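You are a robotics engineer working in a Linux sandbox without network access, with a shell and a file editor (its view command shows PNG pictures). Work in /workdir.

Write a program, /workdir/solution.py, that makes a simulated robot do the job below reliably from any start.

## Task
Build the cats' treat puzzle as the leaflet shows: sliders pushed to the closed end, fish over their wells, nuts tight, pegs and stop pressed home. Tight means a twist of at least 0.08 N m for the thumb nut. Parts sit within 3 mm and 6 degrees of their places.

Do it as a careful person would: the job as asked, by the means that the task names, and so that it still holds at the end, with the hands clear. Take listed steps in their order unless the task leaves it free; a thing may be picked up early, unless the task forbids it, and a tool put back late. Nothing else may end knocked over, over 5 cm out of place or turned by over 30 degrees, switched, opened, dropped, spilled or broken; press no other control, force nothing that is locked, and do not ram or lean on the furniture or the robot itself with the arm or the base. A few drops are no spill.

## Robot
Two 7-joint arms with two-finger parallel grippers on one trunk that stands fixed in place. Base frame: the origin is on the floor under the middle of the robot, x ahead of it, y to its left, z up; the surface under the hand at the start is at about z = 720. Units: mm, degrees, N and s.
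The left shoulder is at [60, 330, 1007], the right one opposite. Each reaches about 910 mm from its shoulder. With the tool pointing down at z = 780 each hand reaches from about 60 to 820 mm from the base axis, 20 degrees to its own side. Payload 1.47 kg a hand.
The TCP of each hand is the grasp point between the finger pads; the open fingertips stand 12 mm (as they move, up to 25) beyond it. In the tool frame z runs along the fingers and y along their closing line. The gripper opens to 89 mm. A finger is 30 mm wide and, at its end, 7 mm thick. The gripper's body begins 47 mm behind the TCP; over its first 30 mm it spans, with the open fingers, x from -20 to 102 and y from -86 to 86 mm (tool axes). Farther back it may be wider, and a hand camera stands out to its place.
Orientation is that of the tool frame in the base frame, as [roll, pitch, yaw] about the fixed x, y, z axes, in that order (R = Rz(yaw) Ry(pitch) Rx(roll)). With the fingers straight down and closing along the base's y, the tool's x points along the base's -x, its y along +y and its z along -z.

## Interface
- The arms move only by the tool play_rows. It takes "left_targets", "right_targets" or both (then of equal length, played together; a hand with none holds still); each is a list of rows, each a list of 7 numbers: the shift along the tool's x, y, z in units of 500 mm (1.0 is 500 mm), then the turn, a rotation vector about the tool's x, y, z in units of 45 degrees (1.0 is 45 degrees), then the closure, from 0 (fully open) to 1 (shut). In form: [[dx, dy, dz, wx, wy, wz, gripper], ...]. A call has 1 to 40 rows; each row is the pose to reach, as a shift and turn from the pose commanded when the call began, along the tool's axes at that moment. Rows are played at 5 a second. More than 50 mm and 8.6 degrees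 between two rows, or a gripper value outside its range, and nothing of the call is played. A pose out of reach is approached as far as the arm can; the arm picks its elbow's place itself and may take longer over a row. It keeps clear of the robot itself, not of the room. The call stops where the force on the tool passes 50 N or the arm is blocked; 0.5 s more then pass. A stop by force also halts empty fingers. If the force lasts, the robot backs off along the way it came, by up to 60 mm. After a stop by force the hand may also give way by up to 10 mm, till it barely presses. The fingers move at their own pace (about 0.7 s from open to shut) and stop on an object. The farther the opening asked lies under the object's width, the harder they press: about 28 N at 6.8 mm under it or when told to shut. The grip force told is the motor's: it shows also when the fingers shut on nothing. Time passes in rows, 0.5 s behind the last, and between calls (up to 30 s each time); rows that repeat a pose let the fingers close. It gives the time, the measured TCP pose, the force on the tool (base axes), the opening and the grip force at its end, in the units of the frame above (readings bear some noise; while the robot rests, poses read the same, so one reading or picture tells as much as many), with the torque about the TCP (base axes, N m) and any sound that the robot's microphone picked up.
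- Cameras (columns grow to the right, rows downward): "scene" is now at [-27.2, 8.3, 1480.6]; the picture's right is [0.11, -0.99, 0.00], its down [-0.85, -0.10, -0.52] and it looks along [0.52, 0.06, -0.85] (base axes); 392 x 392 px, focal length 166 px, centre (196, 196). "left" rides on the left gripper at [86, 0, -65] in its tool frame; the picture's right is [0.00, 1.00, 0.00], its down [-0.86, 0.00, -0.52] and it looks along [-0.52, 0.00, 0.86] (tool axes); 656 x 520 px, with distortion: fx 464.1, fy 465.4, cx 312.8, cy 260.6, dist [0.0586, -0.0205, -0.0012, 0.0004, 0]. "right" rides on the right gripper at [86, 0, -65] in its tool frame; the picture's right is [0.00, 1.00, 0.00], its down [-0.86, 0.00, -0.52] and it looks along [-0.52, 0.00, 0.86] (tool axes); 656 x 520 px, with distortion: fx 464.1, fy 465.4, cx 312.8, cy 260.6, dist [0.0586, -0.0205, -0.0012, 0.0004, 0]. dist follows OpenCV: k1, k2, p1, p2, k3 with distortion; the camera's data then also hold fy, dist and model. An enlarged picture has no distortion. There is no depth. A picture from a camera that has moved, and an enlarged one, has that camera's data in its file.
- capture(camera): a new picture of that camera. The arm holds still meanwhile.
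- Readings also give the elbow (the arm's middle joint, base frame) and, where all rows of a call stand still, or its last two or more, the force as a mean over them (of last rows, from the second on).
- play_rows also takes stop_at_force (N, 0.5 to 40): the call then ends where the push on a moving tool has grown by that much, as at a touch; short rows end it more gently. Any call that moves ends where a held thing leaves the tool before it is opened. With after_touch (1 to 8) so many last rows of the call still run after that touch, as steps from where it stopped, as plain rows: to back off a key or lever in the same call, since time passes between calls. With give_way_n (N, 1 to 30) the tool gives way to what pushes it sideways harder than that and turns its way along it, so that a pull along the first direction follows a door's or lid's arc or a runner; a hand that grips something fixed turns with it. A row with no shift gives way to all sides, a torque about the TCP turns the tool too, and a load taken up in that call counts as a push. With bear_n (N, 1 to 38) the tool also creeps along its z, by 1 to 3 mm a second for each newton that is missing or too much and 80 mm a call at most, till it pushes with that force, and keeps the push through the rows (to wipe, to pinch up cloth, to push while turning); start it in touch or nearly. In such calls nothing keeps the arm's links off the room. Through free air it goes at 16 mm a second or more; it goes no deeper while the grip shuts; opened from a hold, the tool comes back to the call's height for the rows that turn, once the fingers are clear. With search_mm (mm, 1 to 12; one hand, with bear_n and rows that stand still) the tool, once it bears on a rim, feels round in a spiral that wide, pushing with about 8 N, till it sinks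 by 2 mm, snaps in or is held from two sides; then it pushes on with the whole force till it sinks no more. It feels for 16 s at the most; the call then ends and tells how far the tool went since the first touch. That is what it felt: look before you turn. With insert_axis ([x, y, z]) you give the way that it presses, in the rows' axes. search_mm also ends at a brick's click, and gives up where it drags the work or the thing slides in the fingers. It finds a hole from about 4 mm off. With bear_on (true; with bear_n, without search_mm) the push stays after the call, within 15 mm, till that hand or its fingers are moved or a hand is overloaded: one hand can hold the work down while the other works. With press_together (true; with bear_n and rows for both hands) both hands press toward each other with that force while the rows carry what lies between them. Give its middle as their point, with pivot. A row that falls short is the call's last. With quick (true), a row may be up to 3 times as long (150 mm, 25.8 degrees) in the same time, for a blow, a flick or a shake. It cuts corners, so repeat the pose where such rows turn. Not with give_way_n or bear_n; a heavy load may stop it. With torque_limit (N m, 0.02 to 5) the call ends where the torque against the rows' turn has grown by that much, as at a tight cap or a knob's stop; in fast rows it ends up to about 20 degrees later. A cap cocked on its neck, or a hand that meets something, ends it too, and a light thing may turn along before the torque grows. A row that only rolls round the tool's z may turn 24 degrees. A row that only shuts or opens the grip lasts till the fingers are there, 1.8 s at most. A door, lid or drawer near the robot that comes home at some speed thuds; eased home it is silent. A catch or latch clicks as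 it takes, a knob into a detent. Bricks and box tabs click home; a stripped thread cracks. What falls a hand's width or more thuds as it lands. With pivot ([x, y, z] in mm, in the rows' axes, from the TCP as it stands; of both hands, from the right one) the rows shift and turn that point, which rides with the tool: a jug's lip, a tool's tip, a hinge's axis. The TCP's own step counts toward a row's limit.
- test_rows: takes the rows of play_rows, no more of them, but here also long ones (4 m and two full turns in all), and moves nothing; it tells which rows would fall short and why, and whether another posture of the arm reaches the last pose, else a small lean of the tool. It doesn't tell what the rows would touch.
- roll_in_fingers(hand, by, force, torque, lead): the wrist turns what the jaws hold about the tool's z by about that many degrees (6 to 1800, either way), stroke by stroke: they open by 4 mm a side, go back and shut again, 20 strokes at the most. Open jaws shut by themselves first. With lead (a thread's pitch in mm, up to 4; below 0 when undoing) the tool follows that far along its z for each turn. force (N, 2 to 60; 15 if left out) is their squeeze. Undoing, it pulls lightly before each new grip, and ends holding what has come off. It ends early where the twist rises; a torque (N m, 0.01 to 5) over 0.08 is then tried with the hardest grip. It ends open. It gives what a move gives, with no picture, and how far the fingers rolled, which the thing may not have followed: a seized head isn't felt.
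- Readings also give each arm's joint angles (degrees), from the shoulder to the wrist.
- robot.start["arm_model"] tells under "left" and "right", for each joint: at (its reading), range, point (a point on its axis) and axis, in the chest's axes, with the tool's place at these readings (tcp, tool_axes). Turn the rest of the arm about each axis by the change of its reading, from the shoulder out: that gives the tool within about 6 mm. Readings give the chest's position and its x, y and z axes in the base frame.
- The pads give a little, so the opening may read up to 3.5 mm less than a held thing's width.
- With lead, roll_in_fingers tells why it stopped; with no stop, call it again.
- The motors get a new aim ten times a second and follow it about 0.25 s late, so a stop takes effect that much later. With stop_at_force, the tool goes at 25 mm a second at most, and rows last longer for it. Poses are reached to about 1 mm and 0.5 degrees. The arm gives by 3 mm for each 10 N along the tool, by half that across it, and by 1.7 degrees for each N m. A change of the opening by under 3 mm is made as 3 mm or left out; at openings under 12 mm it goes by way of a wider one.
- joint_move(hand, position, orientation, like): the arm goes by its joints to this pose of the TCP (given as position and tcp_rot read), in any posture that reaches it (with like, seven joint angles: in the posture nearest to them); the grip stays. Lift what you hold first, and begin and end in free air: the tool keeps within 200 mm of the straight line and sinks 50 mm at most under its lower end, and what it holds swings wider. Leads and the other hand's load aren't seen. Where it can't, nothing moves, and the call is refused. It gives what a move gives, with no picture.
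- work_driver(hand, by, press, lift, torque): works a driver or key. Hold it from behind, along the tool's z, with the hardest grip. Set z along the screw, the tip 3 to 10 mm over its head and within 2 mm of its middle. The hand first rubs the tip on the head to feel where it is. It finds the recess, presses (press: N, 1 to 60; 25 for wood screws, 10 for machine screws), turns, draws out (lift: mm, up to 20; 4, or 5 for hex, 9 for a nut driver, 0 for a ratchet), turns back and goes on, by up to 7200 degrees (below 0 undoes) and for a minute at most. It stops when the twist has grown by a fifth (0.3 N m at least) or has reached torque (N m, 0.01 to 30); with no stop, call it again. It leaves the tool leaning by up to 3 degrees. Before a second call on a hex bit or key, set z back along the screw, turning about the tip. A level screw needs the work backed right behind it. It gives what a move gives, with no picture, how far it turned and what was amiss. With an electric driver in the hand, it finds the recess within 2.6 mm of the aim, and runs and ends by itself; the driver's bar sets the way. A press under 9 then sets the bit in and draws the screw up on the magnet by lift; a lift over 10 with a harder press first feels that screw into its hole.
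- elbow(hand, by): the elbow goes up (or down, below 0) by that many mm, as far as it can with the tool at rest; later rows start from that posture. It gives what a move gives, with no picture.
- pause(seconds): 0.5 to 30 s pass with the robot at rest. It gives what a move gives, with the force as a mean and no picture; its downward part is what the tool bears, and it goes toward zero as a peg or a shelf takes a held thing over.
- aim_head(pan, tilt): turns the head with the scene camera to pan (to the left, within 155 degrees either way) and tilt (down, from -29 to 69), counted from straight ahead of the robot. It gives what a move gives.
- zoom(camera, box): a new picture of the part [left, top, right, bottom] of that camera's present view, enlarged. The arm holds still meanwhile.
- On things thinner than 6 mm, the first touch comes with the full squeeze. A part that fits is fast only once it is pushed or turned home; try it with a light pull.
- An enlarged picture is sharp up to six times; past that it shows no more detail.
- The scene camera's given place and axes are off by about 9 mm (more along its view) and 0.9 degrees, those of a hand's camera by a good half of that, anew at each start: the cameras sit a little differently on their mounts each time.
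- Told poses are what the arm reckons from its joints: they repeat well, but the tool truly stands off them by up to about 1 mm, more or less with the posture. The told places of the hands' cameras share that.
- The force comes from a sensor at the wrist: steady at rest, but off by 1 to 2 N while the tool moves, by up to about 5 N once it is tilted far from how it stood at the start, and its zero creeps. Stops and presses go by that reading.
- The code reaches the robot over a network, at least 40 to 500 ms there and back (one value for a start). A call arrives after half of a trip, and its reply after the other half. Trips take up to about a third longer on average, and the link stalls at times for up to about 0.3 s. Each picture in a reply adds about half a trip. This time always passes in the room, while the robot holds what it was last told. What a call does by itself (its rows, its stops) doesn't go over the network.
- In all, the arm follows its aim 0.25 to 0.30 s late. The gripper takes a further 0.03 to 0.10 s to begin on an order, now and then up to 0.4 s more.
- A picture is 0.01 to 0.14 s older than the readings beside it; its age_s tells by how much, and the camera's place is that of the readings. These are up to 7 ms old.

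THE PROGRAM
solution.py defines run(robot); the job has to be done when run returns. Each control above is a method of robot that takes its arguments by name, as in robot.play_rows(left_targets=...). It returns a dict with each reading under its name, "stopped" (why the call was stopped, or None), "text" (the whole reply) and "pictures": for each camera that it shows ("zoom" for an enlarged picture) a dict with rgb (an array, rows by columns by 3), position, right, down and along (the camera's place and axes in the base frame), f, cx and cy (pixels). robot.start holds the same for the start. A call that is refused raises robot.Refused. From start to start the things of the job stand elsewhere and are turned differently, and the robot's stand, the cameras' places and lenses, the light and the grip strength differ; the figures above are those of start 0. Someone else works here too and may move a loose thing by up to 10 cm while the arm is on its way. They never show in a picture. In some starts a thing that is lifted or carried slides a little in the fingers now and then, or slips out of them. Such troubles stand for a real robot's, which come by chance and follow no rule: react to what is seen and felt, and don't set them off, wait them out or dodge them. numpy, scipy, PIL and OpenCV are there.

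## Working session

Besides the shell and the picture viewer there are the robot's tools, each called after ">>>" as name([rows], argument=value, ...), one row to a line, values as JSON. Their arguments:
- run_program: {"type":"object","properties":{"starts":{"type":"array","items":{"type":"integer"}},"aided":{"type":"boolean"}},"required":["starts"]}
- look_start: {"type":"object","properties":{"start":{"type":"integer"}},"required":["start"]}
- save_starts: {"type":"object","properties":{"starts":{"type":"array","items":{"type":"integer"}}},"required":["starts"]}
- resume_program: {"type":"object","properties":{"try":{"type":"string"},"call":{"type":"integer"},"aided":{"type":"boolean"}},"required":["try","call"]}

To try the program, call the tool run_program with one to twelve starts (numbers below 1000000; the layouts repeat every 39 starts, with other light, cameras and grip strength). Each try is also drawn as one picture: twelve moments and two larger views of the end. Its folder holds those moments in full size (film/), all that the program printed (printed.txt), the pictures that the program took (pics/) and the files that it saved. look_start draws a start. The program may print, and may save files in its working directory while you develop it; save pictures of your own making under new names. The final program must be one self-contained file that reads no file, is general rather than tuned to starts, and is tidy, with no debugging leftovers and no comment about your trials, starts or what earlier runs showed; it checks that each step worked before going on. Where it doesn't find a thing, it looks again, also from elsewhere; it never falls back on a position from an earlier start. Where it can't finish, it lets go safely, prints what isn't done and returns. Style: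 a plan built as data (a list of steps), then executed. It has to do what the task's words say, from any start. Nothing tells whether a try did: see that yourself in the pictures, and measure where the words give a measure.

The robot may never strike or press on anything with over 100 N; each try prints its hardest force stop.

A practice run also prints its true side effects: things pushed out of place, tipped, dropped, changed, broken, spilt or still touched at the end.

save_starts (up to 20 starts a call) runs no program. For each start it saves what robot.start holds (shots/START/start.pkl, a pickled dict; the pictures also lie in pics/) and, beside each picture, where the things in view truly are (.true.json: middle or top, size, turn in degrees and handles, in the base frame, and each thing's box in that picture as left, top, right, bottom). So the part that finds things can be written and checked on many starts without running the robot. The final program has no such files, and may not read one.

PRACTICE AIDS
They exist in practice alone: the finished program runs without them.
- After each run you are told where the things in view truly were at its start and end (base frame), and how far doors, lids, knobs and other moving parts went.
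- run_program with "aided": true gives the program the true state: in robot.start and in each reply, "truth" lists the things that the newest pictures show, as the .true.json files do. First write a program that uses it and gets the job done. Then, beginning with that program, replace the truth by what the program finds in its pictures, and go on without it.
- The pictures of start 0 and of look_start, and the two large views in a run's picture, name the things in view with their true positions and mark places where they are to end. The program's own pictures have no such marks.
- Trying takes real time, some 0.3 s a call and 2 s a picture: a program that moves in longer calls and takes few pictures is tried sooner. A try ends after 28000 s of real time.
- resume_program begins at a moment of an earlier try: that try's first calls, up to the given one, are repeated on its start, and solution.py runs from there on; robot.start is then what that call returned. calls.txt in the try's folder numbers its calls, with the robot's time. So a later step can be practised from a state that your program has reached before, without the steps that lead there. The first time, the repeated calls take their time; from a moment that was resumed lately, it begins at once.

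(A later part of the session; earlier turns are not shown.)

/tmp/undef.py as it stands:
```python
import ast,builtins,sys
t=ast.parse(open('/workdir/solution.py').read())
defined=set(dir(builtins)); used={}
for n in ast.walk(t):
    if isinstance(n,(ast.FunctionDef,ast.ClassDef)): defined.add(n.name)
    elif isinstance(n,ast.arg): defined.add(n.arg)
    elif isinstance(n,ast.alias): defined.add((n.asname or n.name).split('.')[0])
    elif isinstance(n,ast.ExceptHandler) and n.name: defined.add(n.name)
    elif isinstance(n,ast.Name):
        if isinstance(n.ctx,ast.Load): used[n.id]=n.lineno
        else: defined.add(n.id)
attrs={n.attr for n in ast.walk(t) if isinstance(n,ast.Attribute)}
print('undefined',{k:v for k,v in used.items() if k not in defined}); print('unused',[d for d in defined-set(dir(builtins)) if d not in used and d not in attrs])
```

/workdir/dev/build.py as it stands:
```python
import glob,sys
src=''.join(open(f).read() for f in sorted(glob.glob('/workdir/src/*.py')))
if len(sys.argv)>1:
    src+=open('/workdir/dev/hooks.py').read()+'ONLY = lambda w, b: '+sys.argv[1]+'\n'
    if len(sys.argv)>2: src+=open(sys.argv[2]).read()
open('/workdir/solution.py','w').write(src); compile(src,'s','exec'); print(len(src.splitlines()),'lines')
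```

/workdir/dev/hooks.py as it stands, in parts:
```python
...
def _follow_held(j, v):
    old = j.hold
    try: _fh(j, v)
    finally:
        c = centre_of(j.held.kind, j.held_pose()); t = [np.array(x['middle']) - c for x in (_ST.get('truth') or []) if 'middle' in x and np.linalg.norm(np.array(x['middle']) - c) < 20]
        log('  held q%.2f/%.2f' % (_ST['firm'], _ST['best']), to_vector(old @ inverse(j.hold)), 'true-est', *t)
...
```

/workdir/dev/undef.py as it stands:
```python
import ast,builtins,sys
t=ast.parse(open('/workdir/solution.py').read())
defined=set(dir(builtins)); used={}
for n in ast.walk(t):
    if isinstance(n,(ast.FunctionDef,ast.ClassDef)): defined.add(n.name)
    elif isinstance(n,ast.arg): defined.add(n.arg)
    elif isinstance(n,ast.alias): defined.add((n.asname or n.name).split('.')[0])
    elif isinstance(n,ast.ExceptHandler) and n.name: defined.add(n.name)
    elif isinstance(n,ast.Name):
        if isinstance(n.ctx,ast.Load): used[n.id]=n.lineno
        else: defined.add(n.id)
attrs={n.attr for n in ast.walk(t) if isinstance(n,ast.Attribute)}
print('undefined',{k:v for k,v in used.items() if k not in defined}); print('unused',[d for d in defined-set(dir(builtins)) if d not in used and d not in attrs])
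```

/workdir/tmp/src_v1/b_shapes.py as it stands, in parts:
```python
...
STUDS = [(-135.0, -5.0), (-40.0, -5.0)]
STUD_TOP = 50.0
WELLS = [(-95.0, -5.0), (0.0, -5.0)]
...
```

```bash
cd /workdir; sed -i "s/x\['middle'\]/x['centre']/g; s/'middle' in x/'centre' in x/" dev/hooks.py; sed -i 's/STUD_TOP = 50.0/STUD_TOP = 49.0/' src/b_shapes.py; export OPENBLAS_NUM_THREADS=1; python dev/build.py True; python dev/undef.py; (python tmp/det.py 1 8 17 > tmp/o1 2>&1 &  python tmp/det.py 2 10 28 > tmp/o2 2>&1; wait); cat tmp/o1 tmp/o2 | grep -v "^   [RL] " | cut -c1-220
```

```text
1734 lines
undefined {}
unused ['_', '_PICS', '__getattr__', 'w']
1 truth [555.0, 101.0, 744.0] 85.0 scene [534. 104.] 84.0 0.8392751 0.538306713104248
  leaflet [798. 116.] 6.000000000000001 0.6848669
  time/view 0.7787212610244751
   slider 3 / 3 [(0.86, 3, 3.2), (0.85, 4, 2.1), (0.74, 1, 0.0)]
   nut 2 / 2 [(0.73, 5, 1.0), (0.72, 1, 0.0)]
   peg 6 / 6 [(0.87, 6, 1.5), (0.85, 4, 1.8), (0.83, 1, 0.0), (0.81, 5, 1.8), (0.79, 1, 0.0), (0.76, 6, 2.2)]
   teal cup 1 / 1 [(0.86, 6, 2.5)]
   pink cup 1 / 1 [(0.82, 4, 1.4)]
   stop 1 / 1 [(0.78, 1, 0.0)]
   fish 2 / 2 [(0.58, 1, 0.0), (0.58, 2, 4.4)]
   rack 1 / 1 [(0.85, 2, 1.8)]
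   lid 3 / 3 [(0.89, 1, 0.0), (0.87, 3, 1.5), (0.87, 1, 0.0)]
   yellow cup 1 / 1 [(0.38, 1, 0.0)]
8 truth [602.0, 48.0, 744.0] -91.0 scene [582.  48.] -92.00000000000001 0.70241064 0.30963134765625
  leaflet [846.  84.] -9.0 0.74982476
  time/view 0.6038171768188476
   slider 3 / 3 [(0.87, 4, 2.3), (0.86, 1, 0.0), (0.76, 5, 4.2)]
   nut 2 / 2 [(0.83, 7, 1.9), (0.78, 5, 2.2)]
   peg 6 / 6 [(0.89, 6, 1.4), (0.88, 4, 3.5), (0.87, 5, 3.4), (0.87, 2, 1.0), (0.86, 1, 0.0), (0.77, 1, 0.0)]
   stop 1 / 1 [(0.83, 1, 0.0)]
   fish 2 / 2 [(0.79, 2, 1.4), (0.73, 1, 0.0)]
   rack 1 / 1 [(0.93, 1, 0.0)]
   teal cup 1 / 1 [(0.92, 2, 3.3)]
   pink cup 1 / 1 [(0.83, 2, 2.0)]
   lid 3 / 3 [(0.89, 1, 0.0), (0.88, 2, 1.6), (0.87, 3, 2.3)]
17 truth [418.0, 170.0, 744.0] 82.0 scene [442. 172.] 80.0 0.75544107 0.3886842727661133
  leaflet [758. 140.] -3.0000000000000004 0.5733528
  time/view 0.7254924058914185
   slider 3 / 3 [(0.83, 2, 1.9), (0.82, 5, 3.3), (0.8, 4, 2.9)]
   nut 2 / 2 [(0.81, 2, 2.3), (0.76, 8, 1.6)]
   peg 6 / 6 [(0.9, 7, 1.1), (0.86, 1, 0.0), (0.86, 2, 0.1), (0.84, 1, 0.0), (0.63, 3, 0.7), (0.48, 2, 0.4)]
   pink cup 1 / 1 [(0.86, 5, 2.8)]
   lid 3 / 3 [(0.88, 1, 0.0), (0.87, 1, 0.0), (0.87, 3, 3.1)]
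   stop 1 / 1 [(0.8, 1, 0.0)]
   fish 2 / 2 [(0.67, 1, 0.0), (0.58, 1, 0.0)]
   rack 3 / 1 [([241.0, 253.0], 0.71, 1, 0.0), ([581.0, -203.0], 0.69, 1, 0.0), ([241.0, 209.0], 0.46, 1, 0.0)]
   teal cup 1 / 1 [(0.86, 3, 4.0)]
   yellow cup 1 / 1 [(0.56, 1, 0.0)]
2 truth [602.0, 138.0, 744.0] -3.0 scene [602. 124.] -4.0000000000000195 0.7492345 0.49425554275512695
  leaflet [866.  92.] 0.0 0.7581037
  time/view 0.8299557447433472
   slider 2 / 3 [([542.0, -47.0], 0.9, 6, 1.6), ([655.0, -141.0], 0.72, 1, 0.0)]
   stop 1 / 1 [(0.85, 4, 1.2)]
   nut 3 / 2 [([809.0, 295.0], 0.85, 7, 1.9), ([623.0, 299.0], 0.8, 8, 1.5), ([903.0, -561.0], 0.41, 1, 0.0)]
   peg 6 / 6 [(0.89, 2, 1.4), (0.87, 5, 2.0), (0.86, 1, 0.0), (0.85, 4, 2.1), (0.8, 1, 0.0), (0.75, 6, 1.5)]
   yellow cup 1 / 1 [(0.86, 5, 4.8)]
   fish 2 / 2 [(0.67, 2, 4.3), (0.51, 1, 0.0)]
   rack 1 / 1 [(0.79, 2, 1.5)]
   teal cup 1 / 1 [(0.83, 1, 0.0)]
   lid 3 / 3 [(0.91, 1, 0.0), (0.89, 2, 1.1), (0.88, 3, 1.5)]
   pink cup 1 / 1 [(0.9, 1, 0.0)]
10 truth [570.0, 100.0, 744.0] -90.0 scene [542. 116.] -88.00000000000001 0.78179455 0.33373427391052246
  leaflet [810.  60.] -3.0000000000000004 0.69695264
  time/view 0.7013723373413085
   slider 3 / 3 [(0.87, 3, 3.9), (0.87, 4, 2.8), (0.86, 4, 1.3)]
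   nut 2 / 2 [(0.86, 7, 1.8), (0.81, 7, 1.1)]
   peg 6 / 6 [(0.88, 4, 0.9), (0.87, 1, 0.0), (0.87, 1, 0.0), (0.85, 4, 1.9), (0.85, 2, 1.1), (0.85, 2, 1.2)]
   teal cup 1 / 1 [(0.89, 4, 2.1)]
   lid 3 / 3 [(0.89, 1, 0.0), (0.88, 3, 1.3), (0.86, 2, 1.9)]
   yellow cup 1 / 1 [(0.43, 2, 0.8)]
   stop 1 / 1 [(0.82, 1, 0.0)]
   fish 2 / 2 [(0.74, 2, 1.3), (0.71, 1, 0.0)]
   rack 1 / 1 [(0.76, 2, 1.1)]
   pink cup 1 / 1 [(0.88, 1, 0.0)]
28 truth [570.0, 50.0, 744.0] -90.0 scene [578.  56.] -92.00000000000001 0.6674571 0.23168659210205078
  leaflet [786.  56.] 0.0 0.6830798
  time/view 0.7685953140258789
   slider 3 / 3 [(0.87, 3, 3.5), (0.86, 4, 4.1), (0.75, 2, 3.4)]
   nut 2 / 2 [(0.76, 4, 2.7), (0.65, 2, 0.9)]
   peg 6 / 6 [(0.91, 6, 4.3), (0.88, 1, 0.0), (0.86, 6, 5.0), (0.86, 4, 3.4), (0.86, 4, 5.0), (0.77, 1, 0.0)]
   lid 3 / 3 [(0.89, 1, 0.0), (0.89, 6, 4.4), (0.88, 7, 2.7)]
   teal cup 1 / 1 [(0.79, 4, 2.6)]
   stop 1 / 1 [(0.85, 3, 5.7)]
   fish 2 / 2 [(0.8, 2, 1.1), (0.77, 1, 0.0)]
   rack 1 / 1 [(0.93, 2, 1.3)]
   pink cup 1 / 1 [(0.91, 2, 2.5)]
   yellow cup 1 / 1 [(0.68, 2, 2.6)]
```

View /workdir/tmp/d17.png

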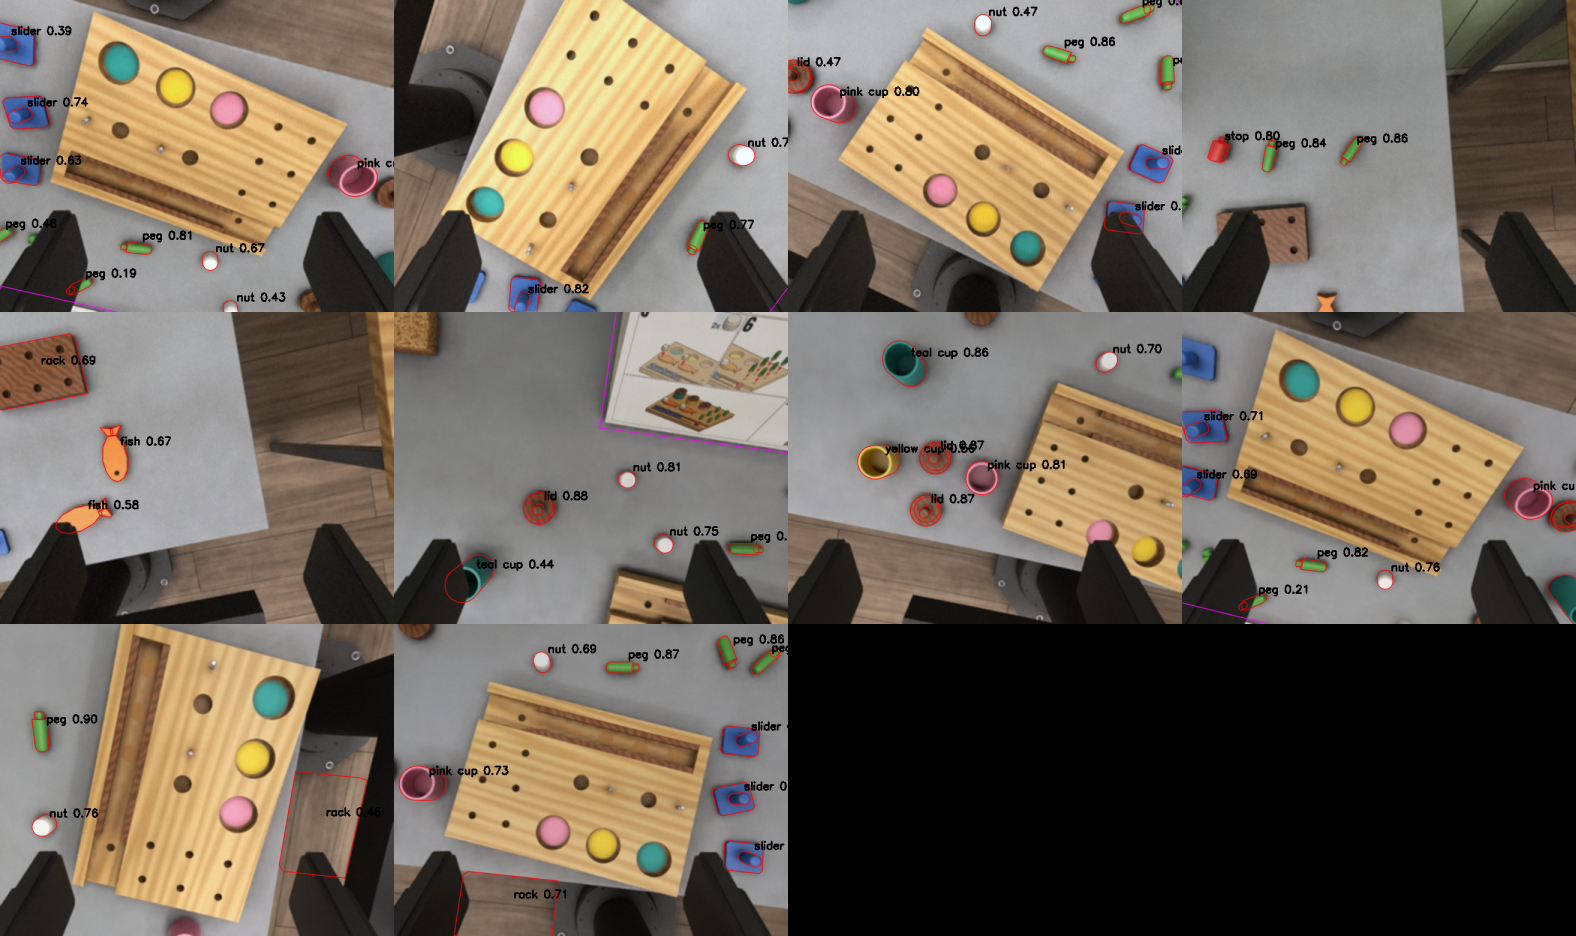

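```bash
cd /workdir && wc -l src/*.py dev/*.py && cat src/a_head.py src/b_shapes.py
```

```text
  106 src/a_head.py
  126 src/b_shapes.py
  272 src/c_vision.py
  220 src/d_find.py
  124 src/e_arm.py
  170 src/f_hand.py
   76 src/g_plan.py
   96 src/h_scene.py
  459 src/i_job.py
   77 dev/base0.py
    6 dev/build.py
   84 dev/hooks.py
    6 dev/lib.py
    8 dev/sheet.py
   22 dev/show.py
   13 dev/undef.py
 1865 total
"""Build the cats' treat puzzle in the order of its leaflet.

The hand cameras are calibrated on the board and on the fingers, and the table is surveyed.
Each step of PLAN then takes one part: a grasp that suits both ends of the trip is chosen with
a model of the arms, the part is looked at before it is taken and again in the fingers over its
place, it is set in by feel, and the result is checked in a picture.

Poses are 4 x 4 matrices in the base frame. Units are mm, degrees and N.
"""
import functools
import itertools
from collections import namedtuple

import cv2
import numpy as np
from scipy.ndimage import map_coordinates
from scipy.spatial.transform import Rotation

TABLE = 720.0
UP = np.array([0.0, 0.0, 1.0])


class Trouble(Exception):
    """Something did not go as planned; the step may be tried again."""


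class OutOfReach(Trouble):
    """The arm has no posture for a pose."""


class Moved(Trouble):
    """Things are not where they were last seen; nothing was touched yet."""


# ---------------------------------------------------------------- poses

def shift(x=0.0, y=0.0, z=0.0):
    pose = np.eye(4)
    pose[:3, 3] = x, y, z
    return pose


def turn(axis, angle):
    """The pose turned by angle about the x, y or z axis; angle may be an array."""
    i, j = {"x": (1, 2), "y": (2, 0), "z": (0, 1)}[axis]
    angle = np.radians(angle)
    pose = np.zeros(np.shape(angle) + (4, 4)) + np.eye(4)
    pose[..., i, i] = pose[..., j, j] = np.cos(angle)
    pose[..., j, i] = np.sin(angle)
    pose[..., i, j] = -np.sin(angle)
    return pose


def from_vector(vector):
    """The pose of a shift and a rotation vector."""
    pose = shift(*vector[:3])
    pose[:3, :3] = cv2.Rodrigues(np.radians(np.array(vector[3:6], float)))[0]
    return pose


def to_vector(pose):
    return np.r_[pose[:3, 3], Rotation.from_matrix(pose[:3, :3]).as_rotvec(degrees=True)]


def inverse(pose):
    result = np.eye(4)
    result[:3, :3] = pose[:3, :3].T
    result[:3, 3] = -pose[:3, 3] @ pose[:3, :3]
    return result


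def placed(pose, points):
    return np.asarray(points, float) @ pose[:3, :3].T + pose[:3, 3]


def raised(pose, height):
    return shift(z=height) @ pose


def gap(a, b):
    """The distance and the angle between two poses."""
    vector = to_vector(inverse(a) @ b)
    return np.linalg.norm(vector[:3]), np.linalg.norm(vector[3:])


def is_upright(pose):
    return pose[2, 2] > 0.9


def wrap(angle):
    return (angle + 180.0) % 360.0 - 180.0


def heading(vector):
    return np.degrees(np.arctan2(vector[1], vector[0]))


def angle_between(a, b):
    return np.degrees(np.arctan2(np.linalg.norm(np.cross(a, b)), np.dot(a, b)))


def pointing(side, lean=0.0):
    """Fingers down, the camera's side toward the heading side, fingers leant to that side."""
    return turn("z", side) @ turn("x", 180.0) @ turn("y", lean)


# ---------------------------------------------------------------- the kit

def ring(radius, z, x=0.0, y=0.0, count=32):
    angles = np.linspace(0, 2 * np.pi, count, endpoint=False)
    return np.c_[x + radius * np.cos(angles), y + radius * np.sin(angles), np.full(count, z)]


def turned(*profile):
    """The corners of a convex body of revolution, from (radius, z) pairs."""
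    return np.vstack([ring(radius, z) for radius, z in profile])


def prism(half_outline, low, high):
    """The corners of a convex plate that is symmetric about its x axis."""
    return np.array([(x, side * y, z) for x, y in half_outline for side in (1, -1)
                     for z in (low, high)], float)


def block(xs, ys, zs):
    return np.array(list(itertools.product(xs, ys, zs)), float)


# The board's frame: origin on the table under its middle, x toward the channel's open end.
BOARD_HALF = (160.0, 110.0)
BOARD_TOP = 30.0
FLOOR = 16.0
CHANNEL_Y, CHANNEL_HALF, CHANNEL_END, LIPS_END = -75.0, 20.75, -145.0, 88.0
BAY_X = 124.0
STOP_HOLE = (107.0, CHANNEL_Y)
PEG_HOLES = [(x, y) for x in (85.0, 132.0) for y in (75.0, 25.0, -25.0)]
STUDS = [(-135.0, -5.0), (-40.0, -5.0)]
STUD_TOP = 49.0
WELLS = [(-95.0, -5.0), (0.0, -5.0)]
RECESSES = {"teal cup": (-120.0, 70.0), "yellow cup": (-50.0, 70.0), "pink cup": (20.0, 70.0)}
HOLE_RADIUS, WELL_RADIUS, RECESS_RADIUS = 5.25, 11.0, 23.6
CUP_HEIGHTS = {"teal cup": 54.0, "yellow cup": 42.0, "pink cup": 32.0}
RACK_TOP = 16.0
RACK_HOLES = [(x, y) for x in (-45.0, 0.0, 45.0) for y in (-22.5, 22.5)]
STEM, FISH_THICK, LID_PLUG = 9.0, 10.0, 5.0
# The leaflet's frame: origin under the middle of its lower edge, x toward its back.
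LEAFLET_HALF, LEAFLET_DEPTH, LEAFLET_HEIGHT = 210.0, 193.0, 265.0
LEAFLET_RIDGE = 135.0
LEAFLET_STEPS = [block((x, LEAFLET_DEPTH), (-LEAFLET_HALF, LEAFLET_HALF),
                       (min(1, (x + 9) / LEAFLET_RIDGE) * LEAFLET_HEIGHT,)) for x in range(0, 135, 9)]
LEAFLET = np.vstack([block((-6, LEAFLET_DEPTH), (-LEAFLET_HALF - 8, LEAFLET_HALF + 8), (0,)), LEAFLET_STEPS[-1]])
BOARD = block((-BOARD_HALF[0], BOARD_HALF[0]), (-BOARD_HALF[1], BOARD_HALF[1]), (0, BOARD_TOP))

PAD_HALF = 15.5
ROUND, HALF_TURN, ONE_WAY = range(0, 360, 15), (0, 180), (0,)

# pose: the tool in the part's frame; spins: turns about the part's z that give a like grasp;
# final: whether the part can be set in with it, or only be moved on the table.
Grasp = namedtuple("Grasp", "pose width spins cost final")
# pieces: convex bodies; rest: how it lies on the table; symmetry: turns about its z that
# leave it the same; yaws: the turns on the table that look different.
Kind = namedtuple("Kind", "name colour count pieces rest symmetry yaws grasps")


def fingertip(opening):
    """How far the fingertips stand beyond the TCP."""
    return np.interp(opening, (0, 16, 24, 36, 60, 75, 89), (24.6, 25.3, 25.1, 24.1, 20.8, 17.2, 12.1))


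def pinch(width, lowest, lean=0.0, past=None):
    """The tool gripping across the z axis, its pads down to lowest and that far past the axis."""
    past = PAD_HALF + abs(lean) / 4 if past is None else past
    sine, cosine = np.sin(np.radians(abs(lean))), np.cos(np.radians(lean))
    tip = shift(np.sign(lean) * (past - PAD_HALF * cosine), 0, lowest + PAD_HALF * sine)
    return tip @ pointing(0, lean) @ shift(z=-fingertip(width))


def upright_grasps(width, lowest, spins=ROUND, steepest=35):
    return [Grasp(pinch(width, lowest, lean), width, spins, abs(lean) / 10, abs(lean) <= steepest)
            for lean in (0, 20, -20, 35)]


def fish_grasps():
    return [grasp._replace(pose=shift(20) @ turn("z", side) @ grasp.pose)
            for grasp in upright_grasps(36, 2, ONE_WAY) for side in HALF_TURN]


def pin(name, colour, count, radius, crown, leans):
    """A peg or the stop: a body on a stem, which lies on the table."""
    pieces = [turned((radius, STEM), *crown), turned((3.8, 0), (4.9, 1.1), (4.9, STEM))]
    width, length = 2 * radius, crown[-1][1]
    rest = shift(z=radius) @ turn("y", 90) @ shift(z=-length / 2)
    grasps = [Grasp(pinch(width, length / 2), width, ROUND, 0, True)]
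    grasps += [Grasp(pinch(width, STEM + 2, lean, radius - 1.5), width, HALF_TURN, cost, True)
               for lean, cost in leans]
    for side, lean in itertools.product(range(0, 360, 90), (0, 25, 45)):
        across = side % 180 == 0
        span, middle = (width, STEM / 3) if across else (length, 0)
        pose = inverse(rest) @ shift(middle) @ turn("z", side) @ pinch(span, 1.5, lean)
        grasps.append(Grasp(pose, span, ONE_WAY, lean / 25 + (0 if across else 3), False))
    return Kind(name, colour, count, pieces, rest, ROUND, ROUND, grasps)


def standing(name, colour, count, pieces, grasps, symmetry=ROUND):
    yaws = {ROUND: ONE_WAY, HALF_TURN: range(0, 180, 15), ONE_WAY: ROUND}[symmetry]
    return Kind(name, colour, count, pieces, np.eye(4), symmetry, yaws, grasps)


def knob(radius, low, high):
    return turned((radius, low), (radius, high - 2.8), (radius - 0.8, high - 0.8), (radius - 2.8, high))


FIN = np.array([(x, y, z) for x, y in [(56, 0), (56, 6), (69.6, 14.6), (66, 0)] for z in (0, FISH_THICK)])

KINDS = {kind.name: kind for kind in [
    standing("slider", "blue", 3, [prism([(25, 16), (21, 20), (-21, 20), (-25, 16)], 0, 5.8), knob(8, 5.8, 32)],
             upright_grasps(16, 17), HALF_TURN),
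    pin("stop", "red", 1, 11, [(11, 33.5), (10.2, 35.5), (8.3, 36.3)], [(60, 0), (55, 1), (-30, 2), (-35, 2)]),
    standing("fish", "orange", 2,
             [prism([(-14, 0), (-9, 9), (2, 15), (20, 18), (40, 15), (56, 6)], 0, FISH_THICK), FIN, FIN * [1, -1, 1]],
             fish_grasps(), ONE_WAY),
    standing("nut", "white", 2, [turned((12.4, 0), (12.4, 12), (10.8, 16))], upright_grasps(24, 4, steepest=0)),
    pin("peg", "green", 6, 8, [(7.3, 39), (6.4, 44.3), (5.1, 46.3), (2.8, 47.5), (0, 47.9)],
        [(60, 0), (55, 1), (65, 1), (-30, 2), (-35, 2)]),
    *[standing(name, name.split()[0], 1, [turned((23.2, 0), (23.2, height))],
               upright_grasps(46, max(17, height - 22))) for name, height in CUP_HEIGHTS.items()],
    standing("lid", "brown", 3,
             [turned((19, 0), (19, LID_PLUG)), turned((24, LID_PLUG), (24, 9.2), (23.3, 10)), knob(7.3, 10, 27)],
             upright_grasps(14, 12.5)),
    standing("rack", "brown", 1, [block((-65, 65), (-40, 40), (0, RACK_TOP))], [], HALF_TURN),
]}
```

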